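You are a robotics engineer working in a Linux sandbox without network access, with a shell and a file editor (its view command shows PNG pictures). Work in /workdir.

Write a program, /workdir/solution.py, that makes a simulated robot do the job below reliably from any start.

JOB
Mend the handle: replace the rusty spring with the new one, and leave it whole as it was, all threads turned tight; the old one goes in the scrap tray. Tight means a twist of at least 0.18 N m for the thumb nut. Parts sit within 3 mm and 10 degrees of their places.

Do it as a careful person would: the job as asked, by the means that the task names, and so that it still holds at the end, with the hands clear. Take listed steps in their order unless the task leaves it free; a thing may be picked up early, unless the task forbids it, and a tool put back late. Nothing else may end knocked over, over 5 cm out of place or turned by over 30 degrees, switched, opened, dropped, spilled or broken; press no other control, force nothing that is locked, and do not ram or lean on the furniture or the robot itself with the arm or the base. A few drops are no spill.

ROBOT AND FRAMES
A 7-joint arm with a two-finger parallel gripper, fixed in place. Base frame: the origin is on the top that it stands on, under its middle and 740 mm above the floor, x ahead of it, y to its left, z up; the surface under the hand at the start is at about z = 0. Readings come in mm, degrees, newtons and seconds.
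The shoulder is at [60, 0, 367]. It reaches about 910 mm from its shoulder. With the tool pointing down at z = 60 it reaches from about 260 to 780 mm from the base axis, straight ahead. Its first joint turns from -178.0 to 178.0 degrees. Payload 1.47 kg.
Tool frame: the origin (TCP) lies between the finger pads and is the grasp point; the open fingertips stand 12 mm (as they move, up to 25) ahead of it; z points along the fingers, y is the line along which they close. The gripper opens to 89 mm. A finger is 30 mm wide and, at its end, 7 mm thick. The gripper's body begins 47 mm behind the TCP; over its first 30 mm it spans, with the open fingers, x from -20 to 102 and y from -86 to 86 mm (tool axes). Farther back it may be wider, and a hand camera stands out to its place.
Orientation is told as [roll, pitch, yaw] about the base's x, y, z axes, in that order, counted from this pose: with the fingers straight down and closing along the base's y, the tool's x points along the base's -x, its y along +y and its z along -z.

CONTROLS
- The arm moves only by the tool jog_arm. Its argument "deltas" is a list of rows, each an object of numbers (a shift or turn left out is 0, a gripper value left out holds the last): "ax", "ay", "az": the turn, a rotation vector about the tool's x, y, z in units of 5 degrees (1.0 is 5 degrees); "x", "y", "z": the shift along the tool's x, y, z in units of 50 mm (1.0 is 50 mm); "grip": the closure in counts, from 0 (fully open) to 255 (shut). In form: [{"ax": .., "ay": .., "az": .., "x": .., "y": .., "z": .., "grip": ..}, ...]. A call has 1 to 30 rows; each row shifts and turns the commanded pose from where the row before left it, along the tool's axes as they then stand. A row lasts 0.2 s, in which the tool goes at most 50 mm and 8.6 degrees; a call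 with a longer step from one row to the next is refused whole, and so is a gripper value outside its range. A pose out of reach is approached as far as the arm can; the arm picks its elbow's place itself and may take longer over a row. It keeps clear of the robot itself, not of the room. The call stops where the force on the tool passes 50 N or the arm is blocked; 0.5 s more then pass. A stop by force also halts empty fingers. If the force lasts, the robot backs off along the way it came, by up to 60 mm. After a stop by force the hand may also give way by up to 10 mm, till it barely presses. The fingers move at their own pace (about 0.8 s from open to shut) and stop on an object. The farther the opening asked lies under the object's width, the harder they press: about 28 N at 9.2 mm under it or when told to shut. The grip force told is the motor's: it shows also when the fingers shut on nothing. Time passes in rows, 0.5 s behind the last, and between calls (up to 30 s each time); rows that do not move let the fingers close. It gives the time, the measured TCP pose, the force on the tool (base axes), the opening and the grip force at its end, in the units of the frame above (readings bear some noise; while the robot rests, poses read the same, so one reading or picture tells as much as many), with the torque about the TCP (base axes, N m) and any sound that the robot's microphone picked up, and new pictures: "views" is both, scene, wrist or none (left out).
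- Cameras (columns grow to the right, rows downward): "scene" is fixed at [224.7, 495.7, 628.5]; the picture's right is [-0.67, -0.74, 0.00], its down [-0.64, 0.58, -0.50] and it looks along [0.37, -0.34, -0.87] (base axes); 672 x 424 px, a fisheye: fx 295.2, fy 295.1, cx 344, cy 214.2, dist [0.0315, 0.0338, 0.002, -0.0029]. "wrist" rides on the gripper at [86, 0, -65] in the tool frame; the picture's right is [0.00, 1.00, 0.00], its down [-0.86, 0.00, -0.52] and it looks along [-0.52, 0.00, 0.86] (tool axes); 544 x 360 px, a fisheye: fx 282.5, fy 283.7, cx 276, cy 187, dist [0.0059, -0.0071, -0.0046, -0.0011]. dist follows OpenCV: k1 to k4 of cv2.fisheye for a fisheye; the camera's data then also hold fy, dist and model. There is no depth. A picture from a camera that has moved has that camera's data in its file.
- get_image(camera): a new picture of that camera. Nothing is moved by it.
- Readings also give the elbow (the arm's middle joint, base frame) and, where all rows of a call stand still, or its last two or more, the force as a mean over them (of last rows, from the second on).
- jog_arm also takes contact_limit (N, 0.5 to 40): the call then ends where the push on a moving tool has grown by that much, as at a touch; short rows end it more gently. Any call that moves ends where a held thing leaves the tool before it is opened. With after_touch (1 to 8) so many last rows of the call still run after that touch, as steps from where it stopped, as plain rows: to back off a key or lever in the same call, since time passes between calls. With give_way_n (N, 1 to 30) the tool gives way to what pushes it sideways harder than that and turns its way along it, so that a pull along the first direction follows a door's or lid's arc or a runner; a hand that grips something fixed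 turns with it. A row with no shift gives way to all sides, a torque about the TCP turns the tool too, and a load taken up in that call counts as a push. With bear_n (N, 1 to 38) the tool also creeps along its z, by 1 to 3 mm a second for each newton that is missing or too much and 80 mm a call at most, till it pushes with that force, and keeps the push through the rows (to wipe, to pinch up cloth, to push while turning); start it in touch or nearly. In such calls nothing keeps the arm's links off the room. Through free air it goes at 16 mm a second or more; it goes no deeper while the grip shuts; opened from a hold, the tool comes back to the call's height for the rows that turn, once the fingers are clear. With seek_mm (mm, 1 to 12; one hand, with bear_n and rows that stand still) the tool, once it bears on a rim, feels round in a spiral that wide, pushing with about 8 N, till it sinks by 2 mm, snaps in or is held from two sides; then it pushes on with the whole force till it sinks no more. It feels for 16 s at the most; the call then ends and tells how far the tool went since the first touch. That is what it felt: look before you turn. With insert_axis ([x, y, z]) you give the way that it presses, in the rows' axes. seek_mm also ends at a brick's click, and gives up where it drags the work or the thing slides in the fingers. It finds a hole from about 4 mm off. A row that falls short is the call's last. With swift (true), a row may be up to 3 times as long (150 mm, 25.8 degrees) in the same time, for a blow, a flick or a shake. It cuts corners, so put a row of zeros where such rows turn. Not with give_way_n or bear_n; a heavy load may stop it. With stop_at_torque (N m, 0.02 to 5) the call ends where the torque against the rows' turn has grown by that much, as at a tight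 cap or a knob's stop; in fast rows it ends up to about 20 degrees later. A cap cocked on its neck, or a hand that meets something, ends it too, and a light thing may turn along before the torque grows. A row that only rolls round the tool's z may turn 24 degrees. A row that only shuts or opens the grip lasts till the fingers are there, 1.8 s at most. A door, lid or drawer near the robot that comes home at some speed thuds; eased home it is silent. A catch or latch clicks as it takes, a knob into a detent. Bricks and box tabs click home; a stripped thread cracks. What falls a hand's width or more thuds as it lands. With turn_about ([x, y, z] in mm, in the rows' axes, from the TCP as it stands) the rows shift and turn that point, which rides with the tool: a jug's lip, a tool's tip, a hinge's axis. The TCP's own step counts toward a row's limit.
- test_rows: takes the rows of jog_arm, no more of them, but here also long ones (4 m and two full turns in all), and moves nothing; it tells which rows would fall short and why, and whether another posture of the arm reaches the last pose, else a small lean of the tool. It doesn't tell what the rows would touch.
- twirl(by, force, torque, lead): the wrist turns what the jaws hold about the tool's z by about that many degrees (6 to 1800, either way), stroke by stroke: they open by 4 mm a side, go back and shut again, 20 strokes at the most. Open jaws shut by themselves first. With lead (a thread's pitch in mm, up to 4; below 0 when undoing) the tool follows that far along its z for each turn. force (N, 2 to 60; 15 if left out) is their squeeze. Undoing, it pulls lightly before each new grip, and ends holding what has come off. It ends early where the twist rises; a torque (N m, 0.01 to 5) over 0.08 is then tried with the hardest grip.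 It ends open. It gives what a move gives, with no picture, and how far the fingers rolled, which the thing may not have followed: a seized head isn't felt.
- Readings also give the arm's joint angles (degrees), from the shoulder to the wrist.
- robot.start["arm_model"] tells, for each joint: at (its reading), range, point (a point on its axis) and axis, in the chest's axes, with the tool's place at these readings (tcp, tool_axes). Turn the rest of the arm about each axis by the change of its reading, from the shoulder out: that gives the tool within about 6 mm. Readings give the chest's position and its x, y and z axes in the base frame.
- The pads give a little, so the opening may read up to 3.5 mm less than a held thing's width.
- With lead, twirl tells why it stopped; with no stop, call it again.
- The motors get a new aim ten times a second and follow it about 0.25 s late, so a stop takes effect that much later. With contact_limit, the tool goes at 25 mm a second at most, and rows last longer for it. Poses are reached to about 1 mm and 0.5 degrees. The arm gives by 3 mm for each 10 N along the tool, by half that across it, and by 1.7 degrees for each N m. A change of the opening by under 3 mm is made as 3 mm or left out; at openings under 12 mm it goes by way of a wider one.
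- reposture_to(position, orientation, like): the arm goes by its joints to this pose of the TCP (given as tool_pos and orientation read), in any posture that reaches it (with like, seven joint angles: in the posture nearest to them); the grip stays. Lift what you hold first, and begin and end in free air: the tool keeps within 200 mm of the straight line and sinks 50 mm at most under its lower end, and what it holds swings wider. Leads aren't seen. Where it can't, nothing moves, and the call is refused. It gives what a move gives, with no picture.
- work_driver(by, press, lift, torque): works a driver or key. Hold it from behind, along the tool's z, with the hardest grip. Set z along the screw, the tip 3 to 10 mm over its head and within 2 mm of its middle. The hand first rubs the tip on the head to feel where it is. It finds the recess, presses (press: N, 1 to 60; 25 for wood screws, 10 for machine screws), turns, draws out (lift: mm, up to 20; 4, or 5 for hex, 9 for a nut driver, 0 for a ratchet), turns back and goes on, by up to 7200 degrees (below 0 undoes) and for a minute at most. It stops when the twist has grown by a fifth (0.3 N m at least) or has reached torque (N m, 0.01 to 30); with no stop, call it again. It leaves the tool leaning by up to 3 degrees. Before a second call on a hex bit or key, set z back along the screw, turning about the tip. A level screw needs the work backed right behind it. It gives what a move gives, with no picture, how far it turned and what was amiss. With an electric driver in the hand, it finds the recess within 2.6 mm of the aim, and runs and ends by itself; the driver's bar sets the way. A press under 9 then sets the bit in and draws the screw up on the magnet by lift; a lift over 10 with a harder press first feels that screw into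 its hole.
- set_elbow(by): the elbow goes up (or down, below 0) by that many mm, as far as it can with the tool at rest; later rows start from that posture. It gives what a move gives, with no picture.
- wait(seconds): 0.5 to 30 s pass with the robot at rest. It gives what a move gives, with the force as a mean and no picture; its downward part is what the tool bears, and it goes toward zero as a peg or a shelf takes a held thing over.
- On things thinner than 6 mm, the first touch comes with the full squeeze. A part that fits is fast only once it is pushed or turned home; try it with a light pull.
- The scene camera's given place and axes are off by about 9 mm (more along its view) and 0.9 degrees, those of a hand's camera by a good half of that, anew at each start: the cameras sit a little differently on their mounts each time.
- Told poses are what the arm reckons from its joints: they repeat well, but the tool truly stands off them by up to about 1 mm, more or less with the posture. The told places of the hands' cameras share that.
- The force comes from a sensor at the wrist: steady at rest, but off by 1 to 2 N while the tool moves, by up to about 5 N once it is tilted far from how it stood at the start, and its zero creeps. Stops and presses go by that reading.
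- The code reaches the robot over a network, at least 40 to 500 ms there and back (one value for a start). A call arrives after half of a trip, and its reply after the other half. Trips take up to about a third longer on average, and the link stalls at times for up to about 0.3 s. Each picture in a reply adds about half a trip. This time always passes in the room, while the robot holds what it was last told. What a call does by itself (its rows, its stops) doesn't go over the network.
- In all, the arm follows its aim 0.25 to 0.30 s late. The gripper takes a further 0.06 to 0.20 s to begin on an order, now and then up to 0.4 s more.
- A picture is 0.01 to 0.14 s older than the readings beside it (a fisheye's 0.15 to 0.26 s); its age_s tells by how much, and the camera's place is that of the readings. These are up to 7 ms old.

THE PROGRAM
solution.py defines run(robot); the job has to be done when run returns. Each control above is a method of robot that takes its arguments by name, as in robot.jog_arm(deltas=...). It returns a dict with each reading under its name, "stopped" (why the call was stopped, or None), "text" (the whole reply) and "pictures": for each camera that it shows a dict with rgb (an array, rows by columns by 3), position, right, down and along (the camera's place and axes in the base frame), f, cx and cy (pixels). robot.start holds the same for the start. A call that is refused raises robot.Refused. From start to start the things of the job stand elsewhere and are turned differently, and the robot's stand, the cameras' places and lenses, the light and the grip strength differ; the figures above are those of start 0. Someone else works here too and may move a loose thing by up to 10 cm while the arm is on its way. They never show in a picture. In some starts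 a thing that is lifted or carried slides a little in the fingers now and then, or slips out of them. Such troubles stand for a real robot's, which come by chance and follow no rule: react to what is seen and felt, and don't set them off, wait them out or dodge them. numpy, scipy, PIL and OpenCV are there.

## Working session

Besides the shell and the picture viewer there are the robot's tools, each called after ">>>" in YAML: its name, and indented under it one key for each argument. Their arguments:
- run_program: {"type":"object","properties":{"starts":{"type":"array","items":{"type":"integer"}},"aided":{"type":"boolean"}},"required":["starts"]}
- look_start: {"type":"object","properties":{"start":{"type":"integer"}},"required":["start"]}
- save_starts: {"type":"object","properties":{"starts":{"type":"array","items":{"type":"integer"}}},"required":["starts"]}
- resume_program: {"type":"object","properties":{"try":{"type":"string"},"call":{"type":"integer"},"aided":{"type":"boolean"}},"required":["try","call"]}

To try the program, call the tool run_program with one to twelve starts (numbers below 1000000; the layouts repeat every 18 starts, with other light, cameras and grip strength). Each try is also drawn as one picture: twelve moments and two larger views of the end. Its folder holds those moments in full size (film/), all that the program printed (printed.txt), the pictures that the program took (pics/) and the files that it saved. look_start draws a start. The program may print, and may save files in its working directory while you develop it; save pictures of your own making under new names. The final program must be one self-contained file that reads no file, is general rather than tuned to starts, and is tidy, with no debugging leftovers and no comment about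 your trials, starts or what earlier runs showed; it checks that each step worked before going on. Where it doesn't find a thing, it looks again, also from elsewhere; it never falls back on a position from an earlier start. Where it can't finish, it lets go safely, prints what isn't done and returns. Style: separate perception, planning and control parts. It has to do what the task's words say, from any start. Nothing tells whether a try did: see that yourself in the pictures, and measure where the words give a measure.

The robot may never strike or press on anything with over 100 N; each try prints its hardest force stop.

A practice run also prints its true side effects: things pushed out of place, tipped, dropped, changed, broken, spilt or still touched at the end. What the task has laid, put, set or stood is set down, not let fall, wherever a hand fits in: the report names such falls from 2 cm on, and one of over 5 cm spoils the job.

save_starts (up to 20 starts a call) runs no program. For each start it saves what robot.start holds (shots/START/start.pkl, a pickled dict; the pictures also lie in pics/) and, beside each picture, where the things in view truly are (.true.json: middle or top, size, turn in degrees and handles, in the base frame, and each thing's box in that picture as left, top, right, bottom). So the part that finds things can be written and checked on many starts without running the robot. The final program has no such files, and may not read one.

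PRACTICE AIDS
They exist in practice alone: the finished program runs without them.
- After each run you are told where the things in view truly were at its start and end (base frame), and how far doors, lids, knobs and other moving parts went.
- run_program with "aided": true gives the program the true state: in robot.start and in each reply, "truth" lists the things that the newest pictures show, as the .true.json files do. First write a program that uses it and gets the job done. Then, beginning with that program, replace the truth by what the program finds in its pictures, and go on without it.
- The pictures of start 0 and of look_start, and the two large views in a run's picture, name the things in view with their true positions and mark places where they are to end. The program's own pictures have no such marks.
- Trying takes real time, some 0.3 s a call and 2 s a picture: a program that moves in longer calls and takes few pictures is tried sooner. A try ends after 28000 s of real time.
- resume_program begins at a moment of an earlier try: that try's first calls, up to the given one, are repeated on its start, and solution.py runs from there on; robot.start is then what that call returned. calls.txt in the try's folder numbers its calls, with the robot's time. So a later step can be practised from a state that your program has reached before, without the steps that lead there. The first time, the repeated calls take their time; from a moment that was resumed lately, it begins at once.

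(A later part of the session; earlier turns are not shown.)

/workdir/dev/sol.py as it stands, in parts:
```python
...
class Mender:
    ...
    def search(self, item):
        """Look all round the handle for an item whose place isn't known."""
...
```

```bash
cd /workdir; cat runs/013_start20/trace.txt | cut -c1-230 | sed 's/, /,/g' | awk 'NR>28' | grep -v -E "travel t|/grip t|look t" | cut -c1-190| head -150
```

```text
   # fit_pose new spring n7 ([256.0,476.1,13.7],[-90.0,0.0,0.0]) d[1.5,-2.1,-2.3] s0.27 0.3s
   # fit_pose new spring n7 ([284.6,316.0,68.4],[-90.0,0.0,0.0]) d[0.4,2.3,-0.6] s0.27 0.3s
18 take_off/take/unscrew/over_nut/travel/move t45 [284.5,354.4,149.8] [-0.2,0.0,-90.2] F [0.5,0.1,0.2] g 42.4 j [63,9,-5,139,2,32,-34]  
19 take_off/take/unscrew/over_nut/settle/move t46 [284.1,353.7,146.5] [-0.2,0.0,-90.1] F [0.0,0.1,0.0] g 42.4 j [62,10,-5,139,2,31,-34]  
20 take_off/take/unscrew/over_nut/feel_down/move t48 [284.1,353.5,127.3] [0.2,0.1,-90.1] F [0.4,0.0,0.3] g 42.4 j [62,12,-4,140,2,27,-34] {'contact_limit': 6} 
21 take_off/take/unscrew/over_nut/feel_down/move t49 [283.8,354.4,122.1] [0.2,0.1,-90.1] F [-0.1,-0.1,0.2] g 42.4 j [62,14,-4,140,2,26,-34] {'contact_limit': 3} 
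22 take_off/take/unscrew/twirl t116 [282.9,354.2,124.5] [-0.5,-0.2,79.9] F [0.3,-0.1,0.2] g 40.8 j [-3,26,58,138,-42,35,-172] {'by': -1800,'lead': -1.0,'force': 25} fingers rolled: -890.0
23 take_off/take/unscrew/centre_on/move t117 [284.4,354.0,124.4] [-0.1,0.1,79.9] F [0.2,0.1,0.1] g 40.8 j [-5,28,60,137,-43,36,-171]  
24 take_off/take/unscrew/twirl t192 [282.9,353.9,127.7] [-0.7,0.3,79.8] F [-0.2,-0.2,0.0] g 40.8 j [-6,28,62,137,-44,38,-170] {'by': -1800,'lead': -1.0,'force': 25} fingers rolled: -900.0
25 take_off/take/unscrew/centre_on/move t193 [283.7,354.2,127.7] [-0.1,0.2,79.8] F [0.2,0.3,-0.3] g 40.8 j [-8,30,63,136,-45,38,-170]  
26 take_off/take/unscrew/twirl t270 [282.7,354.4,129.6] [0.0,-0.3,-45.8] F [0.1,-0.3,-0.2] g 40.3 j [13,17,43,139,-24,31,-59] {'by': -1800,'lead': -1.0,'force': 25} fingers rolled: -612.0 | 
27 take_off/take/unscrew/centre_on/move t271 [284.1,353.7,129.7] [0.0,-0.3,-45.8] F [0.0,-0.1,-0.2] g 40.3 j [13,17,43,139,-24,31,-59]  
28 take_off/take/unscrew/twirl t325 [282.9,353.9,136.4] [0.2,-0.5,81.7] F [0.0,0.2,-1.0] g 25.2 j [-13,31,68,137,-48,40,-170] {'by': -1800,'lead': -1.0,'force': 25} fingers rolled: -480.0 | 
29 take_off/take/unscrew/move t326 [283.4,352.7,149.6] [0.2,-0.5,81.7] F [-0.1,0.2,-0.9] g 25.2 j [-17,33,74,137,-48,44,-170]  
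   # plan_set_down ([185.7,450.3,27.6],[-90.0,-0.5,-0.0]) 0.1s
30 take_off/park/set_down/travel/move t332 [185.1,450.3,150.1] [0.1,-0.6,-90.0] F [0.1,-0.3,-1.0] g 25.2 j [35,21,39,128,-22,38,1]  
31 take_off/park/set_down/travel/move t334 [185.8,450.9,72.3] [0.1,-0.6,-89.9] F [0.0,0.2,-0.5] g 25.2 j [43,33,30,126,-34,29,8]  
32 take_off/park/set_down/feel_down/move t336 [186.2,451.0,37.2] [0.1,-0.6,-89.9] F [-0.1,-0.1,-0.9] g 25.2 j [46,38,25,124,-38,26,11] {'contact_limit': 6} 
33 take_off/park/set_down/feel_down/move t338 [186.0,451.0,30.5] [0.1,-0.6,-89.9] F [0.0,0.0,0.2] g 25.2 j [47,39,24,124,-38,25,12] {'contact_limit': 3} stopped in row 5: the force on the to
35 take_off/park/set_down/release/rise/move t342 [185.4,450.6,75.7] [0.1,-0.6,-89.9] F [-0.3,0.3,-0.1] g 38.5 j [42,32,30,126,-33,30,8]  
37 take_off/take/unscrew/over_nut/travel/move t345 [186.1,449.7,149.6] [0.0,-0.3,-89.9] F [-0.1,0.1,-0.5] g 42.4 j [35,21,39,128,-22,38,0]  
38 take_off/take/unscrew/over_nut/travel/move t346 [284.4,426.3,149.6] [-0.2,0.1,-90.0] F [-0.1,0.3,-0.5] g 42.4 j [26,23,36,125,-21,38,-13]  
39 take_off/take/unscrew/over_nut/travel/move t348 [284.4,426.2,149.6] [-0.1,0.0,-90.0] F [-0.2,0.5,-0.3] g 42.4 j [26,23,36,125,-22,38,-12]  
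40 take_off/take/unscrew/over_nut/settle/move t349 [284.4,426.3,146.7] [-0.1,0.0,-90.0] F [-0.2,0.2,0.0] g 42.4 j [27,23,36,125,-22,38,-12]  
41 take_off/take/unscrew/over_nut/feel_down/move t350 [284.4,426.1,127.6] [-0.1,0.0,-90.0] F [-0.3,0.0,-0.3] g 42.4 j [28,26,34,125,-24,36,-10] {'contact_limit': 6} 
42 take_off/take/unscrew/over_nut/feel_down/move t352 [284.6,425.9,121.6] [-0.1,0.0,-90.0] F [-0.1,0.1,0.0] g 42.4 j [29,27,33,125,-25,35,-10] {'contact_limit': 3} 
43 take_off/take/unscrew/twirl t418 [283.3,425.7,123.5] [0.1,-0.6,80.1] F [-0.4,0.2,-0.4] g 40.8 j [5,41,59,123,-51,46,-163] {'by': -1800,'lead': -1.0,'force': 25} fingers rolled: -890.0
44 take_off/take/unscrew/centre_on/move t419 [284.1,426.4,123.6] [-0.2,-0.2,80.1] F [0.0,0.2,-0.3] g 40.8 j [5,41,59,123,-51,46,-163]  
45 take_off/take/unscrew/twirl t482 [283.2,426.5,125.8] [-0.4,0.1,80.2] F [-0.2,0.2,-0.4] g 40.8 j [6,40,58,123,-50,46,-164] {'by': -1800,'lead': -1.0,'force': 25} fingers rolled: -720.0
46 take_off/take/unscrew/centre_on/move t483 [284.0,426.1,125.7] [0.0,0.0,80.3] F [-0.5,0.5,0.6] g 40.8 j [6,40,58,123,-49,46,-164]  
47 take_off/take/unscrew/twirl t543 [283.1,426.0,132.6] [-0.5,0.1,80.2] F [-0.2,-0.2,-0.8] g 26.8 j [5,39,59,123,-49,46,-164] {'by': -1800,'lead': -1.0,'force': 25} fingers rolled: -720.0 | 
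48 take_off/take/unscrew/move t544 [283.0,425.7,149.3] [-0.5,0.1,80.2] F [0.1,0.2,-0.8] g 26.8 j [3,37,62,123,-46,48,-166]  
   # plan_set_down ([165.2,510.2,27.6],[-90.0,0.1,-0.0]) 0.1s
49 take_off/park/set_down/travel/move t550 [164.6,510.6,149.5] [-0.1,0.0,-89.9] F [0.0,0.1,-0.8] g 26.8 j [49,28,31,116,-21,42,3]  
50 take_off/park/set_down/travel/move t552 [164.9,510.0,72.4] [-0.1,0.0,-89.9] F [0.0,0.3,-0.7] g 26.8 j [54,38,25,115,-28,33,7]  
51 take_off/park/set_down/feel_down/move t554 [165.5,510.1,37.3] [0.4,0.1,-89.9] F [0.0,0.0,-0.7] g 26.8 j [56,43,21,114,-31,29,10] {'contact_limit': 6} 
52 take_off/park/set_down/feel_down/move t556 [165.4,510.2,26.8] [0.1,0.2,-89.9] F [-0.3,0.1,-0.2] g 26.8 j [57,44,21,113,-32,28,10] {'contact_limit': 3} stopped in row 7: the force on the t
54 take_off/park/set_down/release/rise/move t560 [165.6,510.1,72.1] [0.1,0.3,-90.0] F [0.0,0.3,-0.3] g 37.7 j [54,38,24,115,-28,32,8]  
56 take_off/take/take_from_seat/travel/move t564 [165.6,509.6,149.7] [0.1,0.3,-89.9] F [0.2,0.1,-0.1] g 37.7 j [49,28,31,116,-21,41,3]  
57 take_off/take/take_from_seat/travel/move t565 [283.5,389.6,149.3] [-0.1,0.1,-90.1] F [0.1,0.0,-0.3] g 37.7 j [29,16,31,133,-14,34,-20]  
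58 take_off/take/take_from_seat/travel/move t566 [284.5,390.1,150.6] [-0.1,0.0,-90.1] F [0.3,0.0,-0.8] g 37.7 j [29,16,31,132,-14,35,-20]  
59 take_off/take/take_from_seat/settle/move t568 [283.6,389.6,141.9] [-0.1,0.0,-90.1] F [0.1,0.1,-0.1] g 37.7 j [30,17,30,133,-15,33,-19]  
60 take_off/take/take_from_seat/settle/move t569 [284.5,390.1,141.9] [-0.1,0.0,-90.1] F [0.1,0.2,-0.3] g 37.7 j [30,17,30,132,-15,33,-19]  
61 take_off/take/take_from_seat/feel_down/move t571 [284.5,390.1,120.1] [-0.1,0.0,-90.1] F [0.2,-0.4,-0.3] g 37.7 j [31,21,28,132,-19,30,-16] {'contact_limit': 6} 
62 take_off/take/take_from_seat/feel_down/move t573 [284.8,389.9,112.7] [-0.1,0.0,-90.1] F [-0.1,-0.2,1.2] g 37.7 j [32,22,27,132,-20,30,-16] {'contact_limit': 3} stopped in row 6: the force
63 take_off/take/take_from_seat/move t574 [283.7,389.7,113.7] [0.2,-0.4,-89.6] F [0.2,0.0,-0.3] g 37.7 j [32,22,27,132,-20,30,-15]  
65 take_off/take/take_from_seat/move t578 [283.3,390.2,150.1] [0.2,-0.4,-89.6] F [0.3,-0.2,-1.1] g 26.0 j [29,16,30,132,-15,35,-19] {'contact_limit': 15} 
   # plan_set_down ([83.7,449.6,24.1],[-89.6,0.0,0.0]) 0.1s
66 take_off/park/set_down/travel/move t581 [83.7,450.4,68.4] [-0.1,0.3,-89.6] F [0.3,0.1,-1.0] g 26.0 j [59,30,25,131,-30,24,18]  
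67 take_off/park/set_down/feel_down/move t584 [83.9,450.1,34.6] [0.1,0.0,-89.6] F [0.7,-0.1,-1.0] g 26.0 j [63,35,20,129,-34,21,22] {'contact_limit': 6} 
68 take_off/park/set_down/feel_down/move t586 [84.2,450.0,25.2] [0.1,0.0,-89.6] F [0.0,-0.4,-0.3] g 26.0 j [64,37,19,128,-35,20,22] {'contact_limit': 3} stopped in row 7: the force on the to
70 take_off/park/set_down/release/rise/move t590 [83.8,449.5,70.0] [0.1,0.0,-89.6] F [0.1,0.2,-0.2] g 38.5 j [59,29,25,131,-30,25,18]  
72 take_off/take/take_from_seat/travel/move t594 [83.3,449.4,150.0] [0.1,0.1,-89.6] F [0.3,0.2,-0.3] g 67.1 j [51,17,35,132,-17,35,9]  
73 take_off/take/take_from_seat/travel/move t596 [294.6,389.9,150.0] [-0.1,0.0,-90.0] F [0.1,0.2,-0.6] g 67.1 j [30,16,29,131,-14,35,-21]  
74 take_off/take/take_from_seat/travel/move t597 [294.7,389.9,150.0] [0.1,0.0,-90.0] F [0.1,0.2,-0.5] g 67.1 j [30,16,29,132,-14,35,-21]  
75 take_off/take/take_from_seat/settle/move t598 [293.8,389.8,142.1] [0.1,0.0,-90.0] F [-0.1,-0.1,-0.1] g 67.1 j [30,18,28,132,-15,34,-20]  
76 take_off/take/take_from_seat/settle/move t599 [294.9,390.3,142.4] [0.1,0.0,-90.0] F [0.1,0.2,-0.4] g 67.1 j [30,18,28,132,-15,34,-20]  
77 take_off/take/take_from_seat/settle/move t600 [293.9,389.6,141.3] [0.1,0.0,-90.0] F [0.2,0.2,-0.2] g 67.1 j [31,18,28,132,-15,34,-20]  
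78 take_off/take/take_from_seat/feel_down/move t602 [293.3,390.6,111.2] [0.1,0.0,-90.0] F [0.1,0.3,-0.5] g 67.1 j [33,22,25,131,-19,30,-17] {'contact_limit': 6} 
79 take_off/take/take_from_seat/feel_down/move t604 [294.5,389.8,106.5] [-0.4,-0.1,-90.0] F [0.0,0.1,-0.1] g 67.1 j [33,23,25,131,-19,29,-17] {'contact_limit': 3} 
81 take_off/take/take_from_seat/move t608 [294.7,389.8,150.4] [-0.2,0.0,-89.9] F [0.2,0.1,-0.9] g 55.9 j [30,16,29,131,-14,35,-21] {'contact_limit': 15} 
   # plan_set_down ([133.4,589.9,21.4],[-89.8,0.0,0.0]) 0.0s
82 take_off/park/set_down/travel/move t612 [133.3,589.2,148.8] [-0.1,-0.1,-89.9] F [0.2,0.2,-0.8] g 55.9 j [60,40,28,96,-23,50,7]  
83 take_off/park/set_down/travel/move t613 [133.3,590.3,67.5] [-0.1,0.0,-89.9] F [-0.3,0.4,-0.4] g 55.9 j [63,49,24,95,-27,42,9]  
84 take_off/park/set_down/feel_down/move t616 [134.0,590.3,31.4] [0.3,0.2,-89.4] F [-0.1,0.2,-0.4] g 55.9 j [64,53,22,94,-29,38,10] {'contact_limit': 6} 
85 take_off/park/set_down/feel_down/move t618 [133.2,590.1,22.5] [-0.2,0.0,-89.9] F [0.1,0.2,0.1] g 55.9 j [64,54,21,93,-28,38,10] {'contact_limit': 3} stopped in row 7: the force on the too
87 take_off/park/set_down/release/rise/move t622 [133.1,589.8,67.2] [-0.2,0.0,-89.9] F [-0.2,0.3,-0.4] g 67.6 j [63,49,24,95,-27,42,9]  
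89 scrap/take/take_from_seat/travel/move t626 [132.6,589.8,149.6] [-0.2,0.0,-89.9] F [0.1,0.0,-0.4] g 35.6 j [60,40,27,96,-22,50,7]  
90 scrap/take/take_from_seat/travel/move t628 [284.3,390.5,151.1] [-0.2,0.0,-89.9] F [-0.3,0.0,-0.3] g 35.6 j [30,16,30,132,-13,35,-20]  
91 scrap/take/take_from_seat/travel/move t630 [284.8,390.8,150.9] [-0.2,0.0,-89.9] F [-0.1,-0.1,-0.2] g 35.6 j [30,16,29,132,-13,35,-20]  
92 scrap/take/take_from_seat/settle/move t631 [284.3,389.8,141.7] [0.5,-0.3,-89.9] F [0.1,-0.1,-0.6] g 35.6 j [31,17,28,133,-16,33,-18]  
93 scrap/take/take_from_seat/settle/move t632 [284.1,389.8,141.8] [0.3,0.2,-89.9] F [0.0,0.0,-0.2] g 35.6 j [31,17,29,133,-15,33,-19]  
94 scrap/take/take_from_seat/feel_down/move t634 [284.4,390.0,103.7] [-0.2,0.0,-89.9] F [0.1,0.0,-0.3] g 35.6 j [33,23,25,132,-20,28,-16] {'contact_limit': 6} 
95 scrap/take/take_from_seat/feel_down/move t636 [284.6,389.9,97.1] [-0.2,0.0,-89.9] F [0.2,0.0,-0.5] g 35.6 j [34,24,24,132,-21,27,-15] {'contact_limit': 3} 
97 scrap/take/take_from_seat/move t641 [284.6,389.5,150.2] [-0.2,0.0,-89.9] F [0.3,0.0,-0.7] g 23.9 j [30,16,30,132,-13,35,-20] {'contact_limit': 15} 
   # plan_set_down ([249.1,594.6,32.0],[-90.0,0.0,0.0]) 0.0s
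98 scrap/travel/move t644 [249.7,595.1,149.5] [0.3,0.0,-89.9] F [0.0,0.0,-0.5] g 23.9 j [53,45,25,87,-22,54,-5]  
   # fit_pose scrap tray n1 ([249.6,595.1,12.0],[-87.3,0.0,0.0]) d[1.2,-1.7,0.0] s0.86 0.0s
   # fit_pose scrap tray n1 ([246.7,460.7,12.0],[46.9,0.0,0.0]) d[1.2,-4.1,0.0] s0.20 0.0s
   # fit_pose scrap tray n1 ([261.4,485.8,12.0],[-55.0,0.0,0.0]) d[0.9,21.0,0.0] s0.29 0.0s
100 scrap/set_down/travel/move t647 [249.3,594.6,76.3] [0.2,-0.1,-90.3] F [0.1,-0.2,-0.6] g 23.9 j [55,52,22,86,-25,46,-3]  
101 scrap/set_down/feel_down/move t649 [248.8,594.9,42.1] [0.1,-0.2,-89.8] F [-0.2,0.4,-0.7] g 23.9 j [56,56,21,85,-26,44,-3] {'contact_limit': 6} 
102 scrap/set_down/feel_down/move t652 [248.9,595.1,31.7] [0.1,-0.1,-89.8] F [0.3,0.3,0.1] g 23.9 j [56,58,21,84,-26,43,-3] {'contact_limit': 3} stopped in row 8: the force on the tool chang
104 scrap/set_down/release/rise/move t656 [249.7,594.7,76.9] [-0.1,0.3,-89.8] F [0.2,-0.1,-0.4] g 35.9 j [54,52,23,87,-25,46,-4]  
105 fit_spring/inspect/travel/move t657 [250.2,594.7,150.1] [-0.2,0.0,-89.9] F [-0.2,-0.2,-0.2] g 35.9 j [53,45,25,87,-22,54,-5]  
106 fit_spring/inspect/travel/move t663 [322.5,250.2,149.5] [0.2,-0.1,73.3] F [0.0,0.1,-0.2] g 35.9 j [50,0,-6,151,0,29,150]  
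107 fit_spring/inspect/travel/move t664 [322.8,250.4,149.8] [0.2,-0.1,73.5] F [0.0,-0.1,-0.2] g 35.9 j [50,0,-6,151,0,29,150]  
109 fit_spring/inspect/travel/move t668 [323.1,250.5,150.0] [0.0,0.3,128.8] F [0.3,-0.2,-0.4] g 35.9 j [48,0,-5,151,0,29,95]  
111 fit_spring/inspect/travel/move t672 [323.5,250.9,149.9] [0.3,0.0,-176.3] F [0.3,0.1,-0.5] g 35.9 j [47,1,-3,150,0,29,40]  
   # fit_pose new spring n3 ([322.6,250.7,7.2],[-90.3,3.7,-4.7]) d[-0.1,0.0,-0.1] s0.75 0.1s
   # plan_grasp (([322.6,250.7,28.2],[-105.3,0.0,0.0]),40) 0.1s
114 fit_spring/fetch/pick_up/travel/move t679 [322.4,251.0,73.3] [-0.1,0.0,-105.1] F [0.6,0.0,0.0] g 40.0 j [42,16,2,150,-2,14,-30]  
   # fit_pose new spring n1 ([323.5,250.2,8.0],[-90.3,0.0,0.0]) d[0.9,-0.5,0.0] s0.79 0.1s
116 fit_spring/fetch/pick_up/settle/move t681 [323.4,250.3,63.2] [-0.1,0.0,-105.3] F [0.1,0.0,0.3] g 40.0 j [41,18,2,150,-2,12,-30]  
117 fit_spring/fetch/pick_up/feel_down/move t683 [323.6,250.2,34.9] [-0.1,0.0,-105.3] F [0.1,-0.2,-0.2] g 40.0 j [42,24,1,149,-2,7,-30] {'contact_limit': 6} 
118 fit_spring/fetch/pick_up/feel_down/move t685 [324.0,250.1,28.4] [-0.1,0.1,-105.8] F [0.2,0.1,0.0] g 40.0 j [42,26,1,148,-2,6,-29] {'contact_limit': 3} 
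120 fit_spring/fetch/pick_up/rise/move t689 [323.2,249.9,72.6] [-0.1,0.0,-105.8] F [0.4,0.3,-0.2] g 23.9 j [41,16,2,150,-2,14,-29]  
121 fit_spring/lower_into/travel/move t691 [323.4,250.2,150.7] [-0.1,0.0,-105.8] F [0.2,0.2,-0.5] g 23.9 j [40,0,4,151,0,29,-31]  
122 fit_spring/lower_into/travel/move t693 [283.8,389.9,149.4] [0.1,-0.1,-89.9] F [0.3,0.0,-0.3] g 23.9 j [48,14,12,133,-5,34,-26]  
123 fit_spring/lower_into/travel/move t694 [285.2,389.7,150.5] [0.1,-0.1,-89.9] F [0.2,-0.1,-0.3] g 23.9 j [48,14,12,133,-5,34,-26]  
   # fit_pose new spring n1 ([286.8,390.7,130.4],[-74.4,-0.2,0.1]) d[1.9,1.0,0.2] s0.73 0.1s
125 fit_spring/lower_into/settle/move t697 [282.3,389.0,135.0] [0.1,-0.1,-89.9] F [0.0,-0.3,-0.4] g 23.9 j [49,16,11,133,-6,31,-25]  
126 fit_spring/lower_into/feel_down/move t702 [282.6,389.3,97.4] [0.1,-0.1,-89.9] F [0.0,0.0,0.1] g 23.9 j [52,22,8,133,-7,26,-25] {'contact_limit': 3} stopped in row 21: the force on the to
128 fit_spring/release/rise/move t706 [282.7,388.7,142.7] [0.1,0.0,-90.0] F [-0.2,-0.1,-0.3] g 35.9 j [50,15,10,133,-5,32,-26]  
129 fit_spring/travel/move t708 [284.2,390.3,144.3] [-0.2,0.2,-135.1] F [0.2,0.1,-0.3] g 35.9 j [56,14,4,133,-2,32,16]  
131 fit_spring/travel/move t712 [284.3,390.2,144.4] [0.0,0.1,-44.7] F [-0.5,-0.1,-0.1] g 35.9 j [41,15,18,133,-8,33,-69]  
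133 fit_spring/travel/move t716 [284.8,389.7,144.9] [-0.1,0.2,-90.0] F [0.0,0.1,-0.2] g 35.9 j [47,15,12,133,-5,33,-26]  
   # fit_pose new spring n3 ([284.0,389.2,76.3],[-90.0,0.0,0.0]) d[-0.3,-0.8,-0.7] s0.64 0.2s
   # plan_grasp (([133.9,590.2,21.8],[-90.1,0.0,0.0]),72) 0.0s
136 fit_plate/fetch/pick_up/travel/move t720 [284.3,390.4,150.8] [-0.1,0.2,-89.9] F [-0.3,-0.1,-0.5] g 72.0 j [47,14,13,133,-5,34,-26]  
137 fit_plate/fetch/pick_up/travel/move t723 [134.1,590.9,149.5] [0.1,-0.2,-90.2] F [0.0,-0.1,-0.3] g 72.0 j [72,37,13,96,-11,48,0]  
138 fit_plate/fetch/pick_up/travel/move t724 [134.5,590.4,66.2] [0.0,-0.1,-90.2] F [0.2,0.1,-0.1] g 72.0 j [73,46,11,96,-13,39,1]  
   # fit_pose latch tongue n1 ([124.1,590.1,2.0],[-90.0,0.0,0.0]) d[0.2,-0.1,0.0] s1.00 0.1s
140 fit_plate/fetch/pick_up/settle/move t727 [134.1,590.0,56.6] [0.0,-0.1,-90.2] F [-0.3,-0.1,-0.3] g 72.0 j [73,48,11,96,-13,38,1]  
141 fit_plate/fetch/pick_up/feel_down/move t729 [134.1,589.6,25.0] [0.0,-0.2,-90.2] F [0.3,0.0,-0.2] g 72.0 j [74,52,10,94,-14,36,2] {'contact_limit': 6} 
142 fit_plate/fetch/pick_up/feel_down/move t731 [133.9,590.7,18.1] [-0.2,0.2,-89.7] F [-0.2,-0.1,0.3] g 72.0 j [74,53,10,94,-14,34,1] {'contact_limit': 3} stopped in row 6: the force on the 
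143 fit_plate/fetch/pick_up/move t733 [134.6,589.3,22.4] [0.5,0.0,-90.2] F [-0.3,-0.1,-0.1] g 72.0 j [74,52,10,94,-14,35,2]  
145 fit_plate/fetch/pick_up/rise/move t737 [134.1,590.0,67.9] [0.5,0.0,-90.2] F [-0.2,-0.2,-0.6] g 55.9 j [73,46,11,96,-14,39,2]  
146 fit_plate/lower_into/travel/move t739 [134.8,589.2,150.5] [0.4,0.0,-90.2] F [0.3,-0.3,-0.2] g 55.9 j [71,37,14,97,-12,48,0]  
147 fit_plate/lower_into/travel/move t742 [294.9,389.9,149.5] [0.4,0.0,-90.2] F [0.0,-0.1,-0.6] g 55.9 j [47,15,12,132,-6,34,-26]  
148 fit_plate/lower_into/travel/move t743 [294.8,390.3,149.5] [0.5,0.0,-90.2] F [0.2,-0.2,-0.3] g 55.9 j [47,15,12,132,-6,34,-26]  
   # fit_pose latch tongue n1 ([286.0,390.1,128.1],[-89.1,0.0,0.0]) d[1.3,-0.8,-0.7] s0.98 0.1s
150 fit_plate/lower_into/settle/move t745 [293.1,390.3,130.7] [0.5,0.1,-90.7] F [-0.1,-0.4,-0.5] g 55.9 j [47,17,12,132,-8,31,-24]  
151 fit_plate/lower_into/feel_down/move t748 [293.0,389.7,120.5] [0.5,0.0,-90.7] F [-0.2,-0.5,-0.6] g 55.9 j [48,19,11,132,-8,29,-24] {'contact_limit': 3} stopped in row 8: the force on the 
152 fit_plate/lower_into/seek t758 [292.7,388.8,108.0] [0.9,0.5,-90.7] F [0.5,-0.1,-0.2] g 55.9 j [48,20,11,133,-10,26,-23] {'bear_n': 6,'seek_mm': 4} stopped in row 10: it sank and bears ag
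153 fit_plate/lower_into/feel_down/move t759 [292.7,388.9,107.9] [0.9,0.5,-90.7] F [0.3,-0.1,0.4] g 55.9 j [48,20,11,133,-10,26,-23] {'contact_limit': 3} stopped in row 2: the force on the t
155 fit_plate/release/rise/move t763 [291.4,387.9,152.7] [0.9,0.5,-90.8] F [-0.2,0.0,-0.2] g 65.5 j [46,13,13,133,-6,33,-25]  
   # plan_grasp (([84.8,450.3,25.1],[-90.0,0.0,0.0]),42) 0.0s
157 fit_plate/fetch/pick_up/travel/move t767 [85.0,450.2,70.4] [0.0,-0.3,-89.8] F [0.4,0.1,-0.1] g 42.4 j [70,27,15,131,-17,23,9]  
   # fit_pose bridge plate n1 ([85.1,450.2,2.0],[-89.8,0.0,0.0]) d[0.3,-0.1,0.0] s0.93 0.1s
159 fit_plate/fetch/pick_up/settle/move t770 [85.3,449.5,59.7] [-0.3,0.2,-89.7] F [0.1,-0.3,-0.2] g 42.4 j [71,29,14,132,-18,21,10]  
160 fit_plate/fetch/pick_up/settle/move t771 [85.2,450.6,60.0] [0.0,0.1,-89.8] F [-0.2,-0.3,-0.4] g 42.9 j [71,29,14,131,-18,21,10]  
161 fit_plate/fetch/pick_up/feel_down/move t773 [85.3,450.7,31.9] [0.0,0.1,-89.8] F [-0.1,0.0,-0.6] g 42.4 j [73,34,11,130,-20,18,12] {'contact_limit': 6} 
162 fit_plate/fetch/pick_up/feel_down/move t775 [84.9,450.1,23.9] [0.0,0.1,-89.8] F [0.1,0.1,-0.2] g 42.4 j [74,35,10,130,-21,17,12] {'contact_limit': 3} stopped in row 6: the force on the t
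163 fit_plate/fetch/pick_up/move t776 [84.8,450.1,24.9] [0.0,0.1,-89.8] F [-0.1,-0.1,0.0] g 42.9 j [74,35,10,130,-21,17,12]  
165 fit_plate/fetch/pick_up/rise/move t780 [84.5,450.1,70.1] [0.2,-0.3,-89.8] F [0.0,-0.2,-1.1] g 26.0 j [70,27,15,131,-18,23,10]  
166 fit_plate/lower_into/travel/move t783 [284.4,389.9,150.2] [0.2,-0.2,-89.7] F [0.4,0.2,-0.5] g 26.0 j [44,14,16,133,-8,34,-24]  
   # fit_pose bridge plate n1 ([285.7,389.5,127.1],[-89.4,-0.1,-0.1]) d[1.3,-0.1,0.6] s0.79 0.0s
168 fit_plate/lower_into/settle/move t785 [283.5,390.8,139.1] [0.3,-0.3,-90.3] F [-0.1,0.1,-1.1] g 26.0 j [44,16,16,133,-9,32,-23]  
169 fit_plate/lower_into/settle/move t786 [283.3,390.7,138.6] [0.2,-0.3,-90.3] F [0.4,-0.1,-0.9] g 26.0 j [44,16,16,133,-9,32,-23]  
170 fit_plate/lower_into/settle/move t788 [282.2,390.2,138.8] [0.7,0.0,-90.8] F [0.0,0.0,-0.8] g 26.0 j [44,16,16,133,-9,32,-22]  
171 fit_plate/lower_into/feel_down/move t791 [283.1,390.1,115.4] [0.3,-0.2,-90.3] F [0.0,0.2,0.3] g 26.0 j [45,19,15,133,-11,29,-21] {'contact_limit': 3} stopped in row 14: the force on the 
173 fit_plate/release/rise/move t795 [282.1,390.1,160.6] [0.3,-0.2,-90.3] F [-0.2,0.0,-0.4] g 36.4 j [43,13,17,133,-7,35,-24]  
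   # plan_grasp (([184.6,450.6,27.6],[-111.6,0.0,0.0]),42) 0.1s
175 fit_nut/fetch/pick_up/travel/move t799 [185.2,450.7,149.7] [0.1,0.0,-111.6] F [0.1,-0.3,-0.2] g 42.4 j [56,17,18,129,-9,35,13]  
176 fit_nut/fetch/pick_up/travel/move t800 [184.6,450.6,73.2] [0.0,0.0,-111.4] F [0.3,-0.1,0.0] g 42.4 j [60,29,14,128,-16,25,17]  
   # fit_pose thumb nut n1 ([187.0,450.8,7.5],[98.4,0.0,0.0]) d[2.4,0.2,0.0] s0.95 0.1s
178 fit_nut/fetch/pick_up/settle/move t803 [187.1,450.6,63.0] [0.0,0.0,-111.5] F [0.0,0.1,-0.1] g 42.4 j [60,30,13,128,-16,24,18]  
179 fit_nut/fetch/pick_up/feel_down/move t805 [187.0,450.6,33.0] [-0.1,0.0,-111.8] F [0.0,0.0,-0.3] g 42.4 j [62,35,11,126,-18,20,19] {'contact_limit': 6} 
180 fit_nut/fetch/pick_up/feel_down/move t806 [186.9,450.5,26.9] [0.0,0.0,-111.9] F [0.1,0.1,-0.4] g 42.4 j [62,36,10,126,-18,19,20] {'contact_limit': 3} 
```

View /workdir/runs/013_start20/film.png

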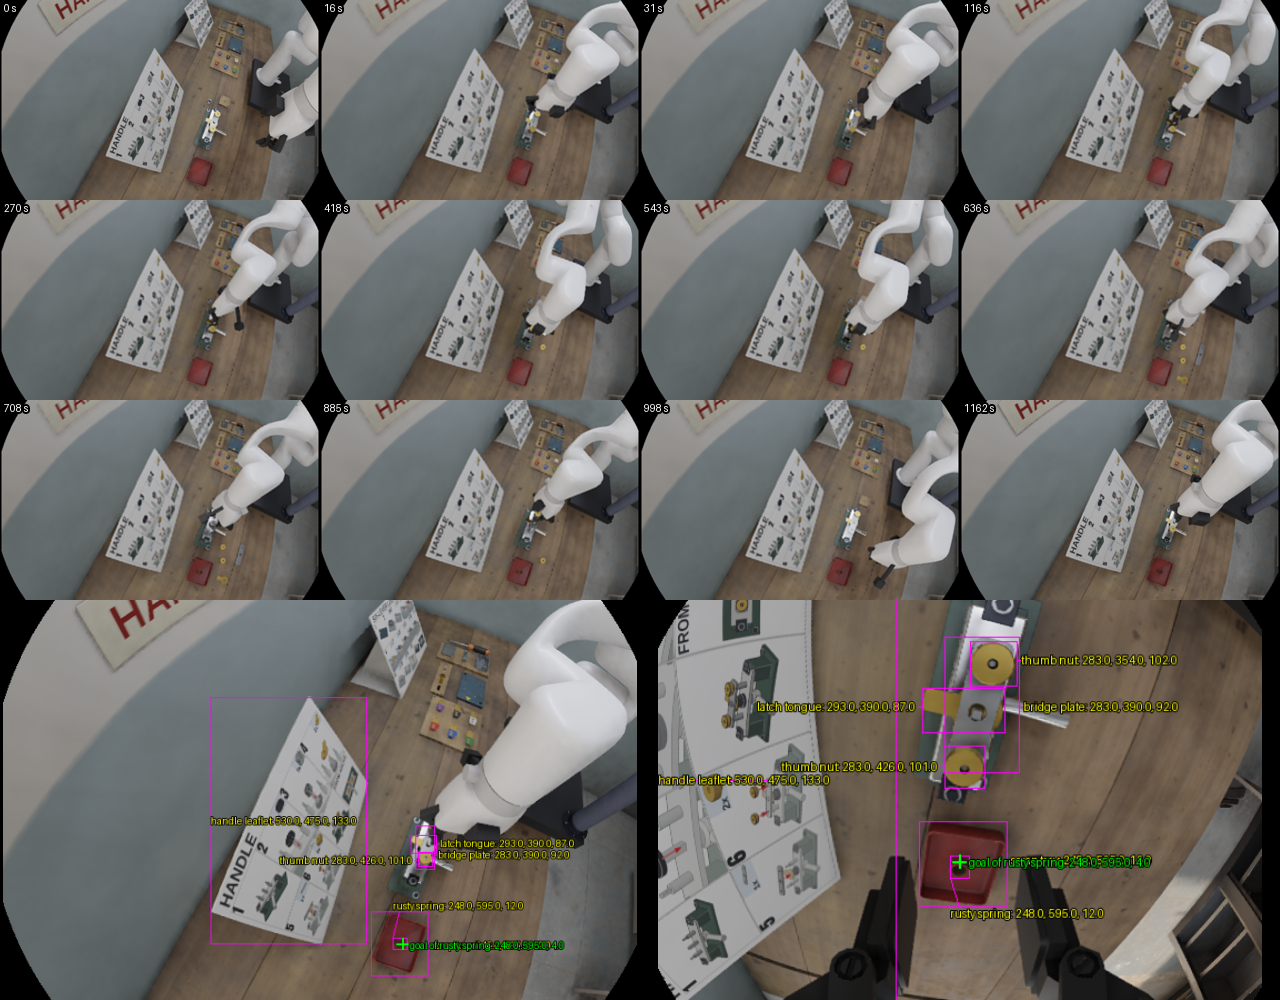

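```bash
cd /workdir; cat > dev/ev.py <<'E'
import sys,re
f=sys.argv[1]; lo=int(sys.argv[2]) if len(sys.argv)>2 else 0; hi=int(sys.argv[3]) if len(sys.argv)>3 else 10**6; full=len(sys.argv)>4
n=0
for l in open(f'/workdir/runs/{f}/trace.txt'):
    l=l.rstrip().replace(', ',',').replace('fit_pose ','').replace("'",'').replace('stopped in row','@').replace('the force on the tool changed','touch').replace('contact_limit','cl')
    m=re.match(r'(\d+) ',l)
    if m: n=int(m.group(1))
    if not lo<=n<=hi: continue
    if not full:
        if m and not re.search('twirl|seek|clasp|recover|out of reach|left the|sound|heard|passed|block',l): continue
        s=re.search(r' s(-?\d\.\d\d) ',l)
        if s and ' n7 ' in l and float(s.group(1))<.4: continue
    l=re.sub(r' F \[.*?\]','',l) if not full else l; l=re.sub(r'\{by.*?\}','',l); l=re.sub(r'^(\d+) \S*?(\w+/\w+/\w+) ',r'\1 \2 ',l); l=re.sub(r' \d+\.\ds$','',l)
    print(l[:215])
E
python3 dev/ev.py 013_start20 26 26; python3 dev/ev.py 013_start20 180; echo; python3 dev/ev.py 013_start23 0 170
```

```text
26 take/unscrew/twirl t270 [282.7,354.4,129.6] [0.0,-0.3,-45.8] g 40.3 j [13,17,43,139,-24,31,-59]  fingers rolled: -612.0 | stopped: it turns too hard,or the strokes slip,at about 0.57 N m
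181 pick_up/clasp/grip t808 [186.8,450.5,27.1] [0.0,0.0,-111.4] g 26.8 j [62,36,10,126,-19,19,19]
   # thumb nut n1 ([285.3,353.5,130.3],[119.5,-0.1,-0.0]) d[1.4,-0.1,0.6] s1.00
189 fit_nut/screw_down/twirl t885 [283.7,354.0,124.7] [0.6,-0.2,49.6] g 40.8 j [86,15,-27,140,16,28,176]  fingers rolled: 1120.0
191 fit_nut/screw_down/twirl t947 [283.9,354.4,122.4] [1.0,0.3,49.4] g 40.8 j [87,16,-28,139,18,28,175]  fingers rolled: 900.0
193 fit_nut/screw_down/twirl t974 [283.1,353.8,121.3] [-0.3,-0.1,104.6] g 41.1 j [78,14,-19,140,10,26,126]  fingers rolled: 146.0 | stopped: the twist at the wrist rose to the torque asked for
   # plan_grasp (([164.5,510.0,27.6],[-95.1,0.0,0.0]),42)
   # thumb nut n1 ([166.8,511.1,7.5],[99.9,0.0,0.0]) d[2.4,1.1,0.0] s0.95
204 pick_up/clasp/grip t994 [167.2,510.7,27.4] [0.1,0.0,-94.9] g 26.8 j [71,41,6,114,-10,25,0]
   # thumb nut n1 ([285.8,425.3,129.8],[105.0,0.0,0.0]) d[1.8,-0.5,-0.1] s0.94
212 fit_nut/screw_down/twirl t1070 [283.3,425.9,124.7] [0.3,0.0,59.4] g 39.5 j [76,22,-14,126,10,33,175]  fingers rolled: 1110.0
214 fit_nut/screw_down/twirl t1132 [283.2,425.6,122.1] [0.6,0.2,59.7] g 40.8 j [73,22,-11,126,9,32,176]  fingers rolled: 900.0
216 fit_nut/screw_down/twirl t1158 [283.4,425.8,121.3] [-0.1,0.1,103.9] g 40.0 j [67,22,-4,126,3,32,136]  fingers rolled: 146.0 | stopped: the twist at the wrist rose to the torque asked for

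   # spot_handle ([291.7,-32.7,0.0],[-136.1,0.0,0.0])
   # calibrate_mount [4.6,6.09,1.06,-0.45,-0.29,-0.01] 447
   # spot_handle ([298.6,-29.7,0.0],[-135.0,0.0,0.0])
   # thumb nut n7 ([273.7,-55.2,101.8],[-135.0,0.0,0.0]) d[0.6,-0.0,0.3] s0.74
   # thumb nut n7 ([325.0,-4.0,101.7],[-135.0,0.0,0.0]) d[1.0,0.2,0.2] s0.76
   # measure_handle ([299.4,-29.6,0.0],[-135.1,0.0,0.0])
   # scrap tray n7 ([420.8,141.2,12.0],[-132.2,0.0,0.0]) d[0.2,-0.5,0.0] s0.78
   # new spring n7 ([295.8,85.8,7.7],[-135.1,0.0,0.0]) d[-0.6,0.9,-0.3] s0.56
22 take/unscrew/twirl t117 [273.7,-56.7,124.9] [0.1,-0.4,4.9] g 40.8 j [21,-28,-52,176,-47,30,-170]  fingers rolled: -860.0
24 take/unscrew/twirl t194 [274.1,-56.6,127.2] [-0.4,0.1,4.7] g 40.8 j [20,-28,-51,176,-46,31,-170]  fingers rolled: -900.0
26 take/unscrew/twirl t241 [274.0,-56.8,133.8] [-0.1,0.5,4.8] g 26.9 j [25,-33,-56,175,-50,37,-167]  fingers rolled: -540.0 | stopped: it has come off its thread and is still held
   # plan_set_down ([326.8,197.9,27.6],[-135.1,0.5,0.0])
42 take/unscrew/twirl t340 [323.9,-5.5,123.8] [0.6,0.2,-14.6] g 40.8 j [22,-12,-28,170,-14,21,-158]  fingers rolled: -840.0
44 take/unscrew/twirl t415 [325.0,-5.4,126.1] [-0.6,0.1,15.6] g 40.8 j [39,-15,-48,169,-30,24,-176]  fingers rolled: -930.0
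46 take/unscrew/twirl t462 [324.9,-5.1,132.6] [-0.4,-0.1,15.4] g 26.9 j [42,-19,-53,169,-36,27,-172]  fingers rolled: -540.0 | stopped: it has come off its thread and is still held
   # plan_set_down ([468.7,55.8,27.6],[-135.1,-0.1,0.0])
62 take_from_seat/clasp/grip t494 [300.2,-29.6,114.0] [0.0,0.5,-135.4] g 25.9 j [34,-17,-54,173,-39,21,-26]
   # plan_set_down ([385.9,309.8,24.0],[-135.4,0.0,0.0])
74 take_from_seat/clasp/grip t524 [307.4,-37.6,106.5] [-0.1,0.3,-135.0] g 55.9 j [39,-12,-58,172,-35,18,-31]
   # plan_set_down ([251.4,217.2,21.5],[-135.0,0.0,0.0])
89 take_from_seat/clasp/grip t556 [298.8,-30.0,97.4] [0.1,0.0,-135.1] g 24.0 j [40,-9,-58,173,-34,14,-29]
   # plan_set_down ([420.3,140.8,32.4],[-135.1,0.0,0.0])
   # scrap tray n1 ([420.9,139.5,12.0],[-132.5,0.0,0.0]) d[-1.9,-0.1,0.0] s0.86
   # scrap tray n1 ([394.8,111.3,12.0],[-132.6,0.0,0.0]) d[-0.3,-0.7,0.0] s0.49
   # scrap tray n1 ([318.4,64.1,12.0],[-132.6,0.0,0.0]) d[-0.3,-9.9,0.0] s0.27
   # scrap tray n1 ([320.5,62.2,12.0],[-132.8,0.0,0.0]) d[-0.3,-9.7,0.0] s0.29
   # scrap tray n1 ([322.5,60.3,12.0],[-132.6,0.0,0.0]) d[-0.4,-9.4,0.0] s0.30
   # scrap tray n1 ([322.6,60.2,12.0],[-132.7,0.0,0.0]) d[-2.4,-7.4,0.0] s0.30
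   # new spring n3 ([295.6,85.2,8.3],[-134.9,0.2,-3.6]) d[-0.0,0.1,0.1] s0.77
   # plan_grasp (([299.1,88.7,31.1],[-134.9,-12.0,0.0]),40)
   # new spring n1 ([297.1,84.7,8.0],[-134.9,0.0,0.0]) d[1.5,-0.5,0.0] s0.73
112 pick_up/clasp/grip t603 [300.2,88.4,31.3] [0.1,-12.1,-134.9] g 22.1 j [151,-27,-141,155,-61,28,24]
   # plan_set_down ([288.7,157.9,31.3],[-135.1,-12.1,0.0])
   # plan_grasp (([285.4,154.5,28.2],[-150.3,0.0,0.0]),40)
   # new spring n1 ([283.8,154.4,8.0],[-135.3,0.0,0.0]) d[-1.6,-0.1,0.0] s0.79
127 pick_up/clasp/grip t630 [283.6,154.2,28.0] [0.2,-0.2,-150.1] g 23.5 j [152,-32,-137,155,-90,22,70]
   # new spring n1 ([299.8,-29.0,129.9],[-120.6,0.4,-0.3]) d[-0.1,0.8,0.4] s0.62
   # new spring n3 ([299.7,-29.7,75.9],[-135.1,0.0,0.0]) d[0.3,-0.1,-1.1] s0.63
   # plan_grasp (([250.7,217.7,21.7],[-135.2,0.0,0.0]),72)
   # latch tongue n1 ([241.5,225.1,2.0],[-136.6,0.0,0.0]) d[-2.2,0.3,0.0] s0.07
   # scrap tray n7 ([420.9,140.8,12.0],[-132.2,0.0,0.0]) d[10.9,14.0,0.0] s0.79
   # scrap tray n7 ([419.1,153.5,12.0],[-41.2,0.0,0.0]) d[-14.3,-0.8,0.0] s0.43
   # latch tongue n7 ([291.0,248.4,2.1],[-134.7,0.0,0.0]) d[-0.4,-0.4,0.1] s0.77
   # latch tongue n3 ([291.5,248.1,2.5],[-134.4,-1.4,0.4]) d[0.5,-0.3,0.4] s0.92
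   # plan_grasp None
```

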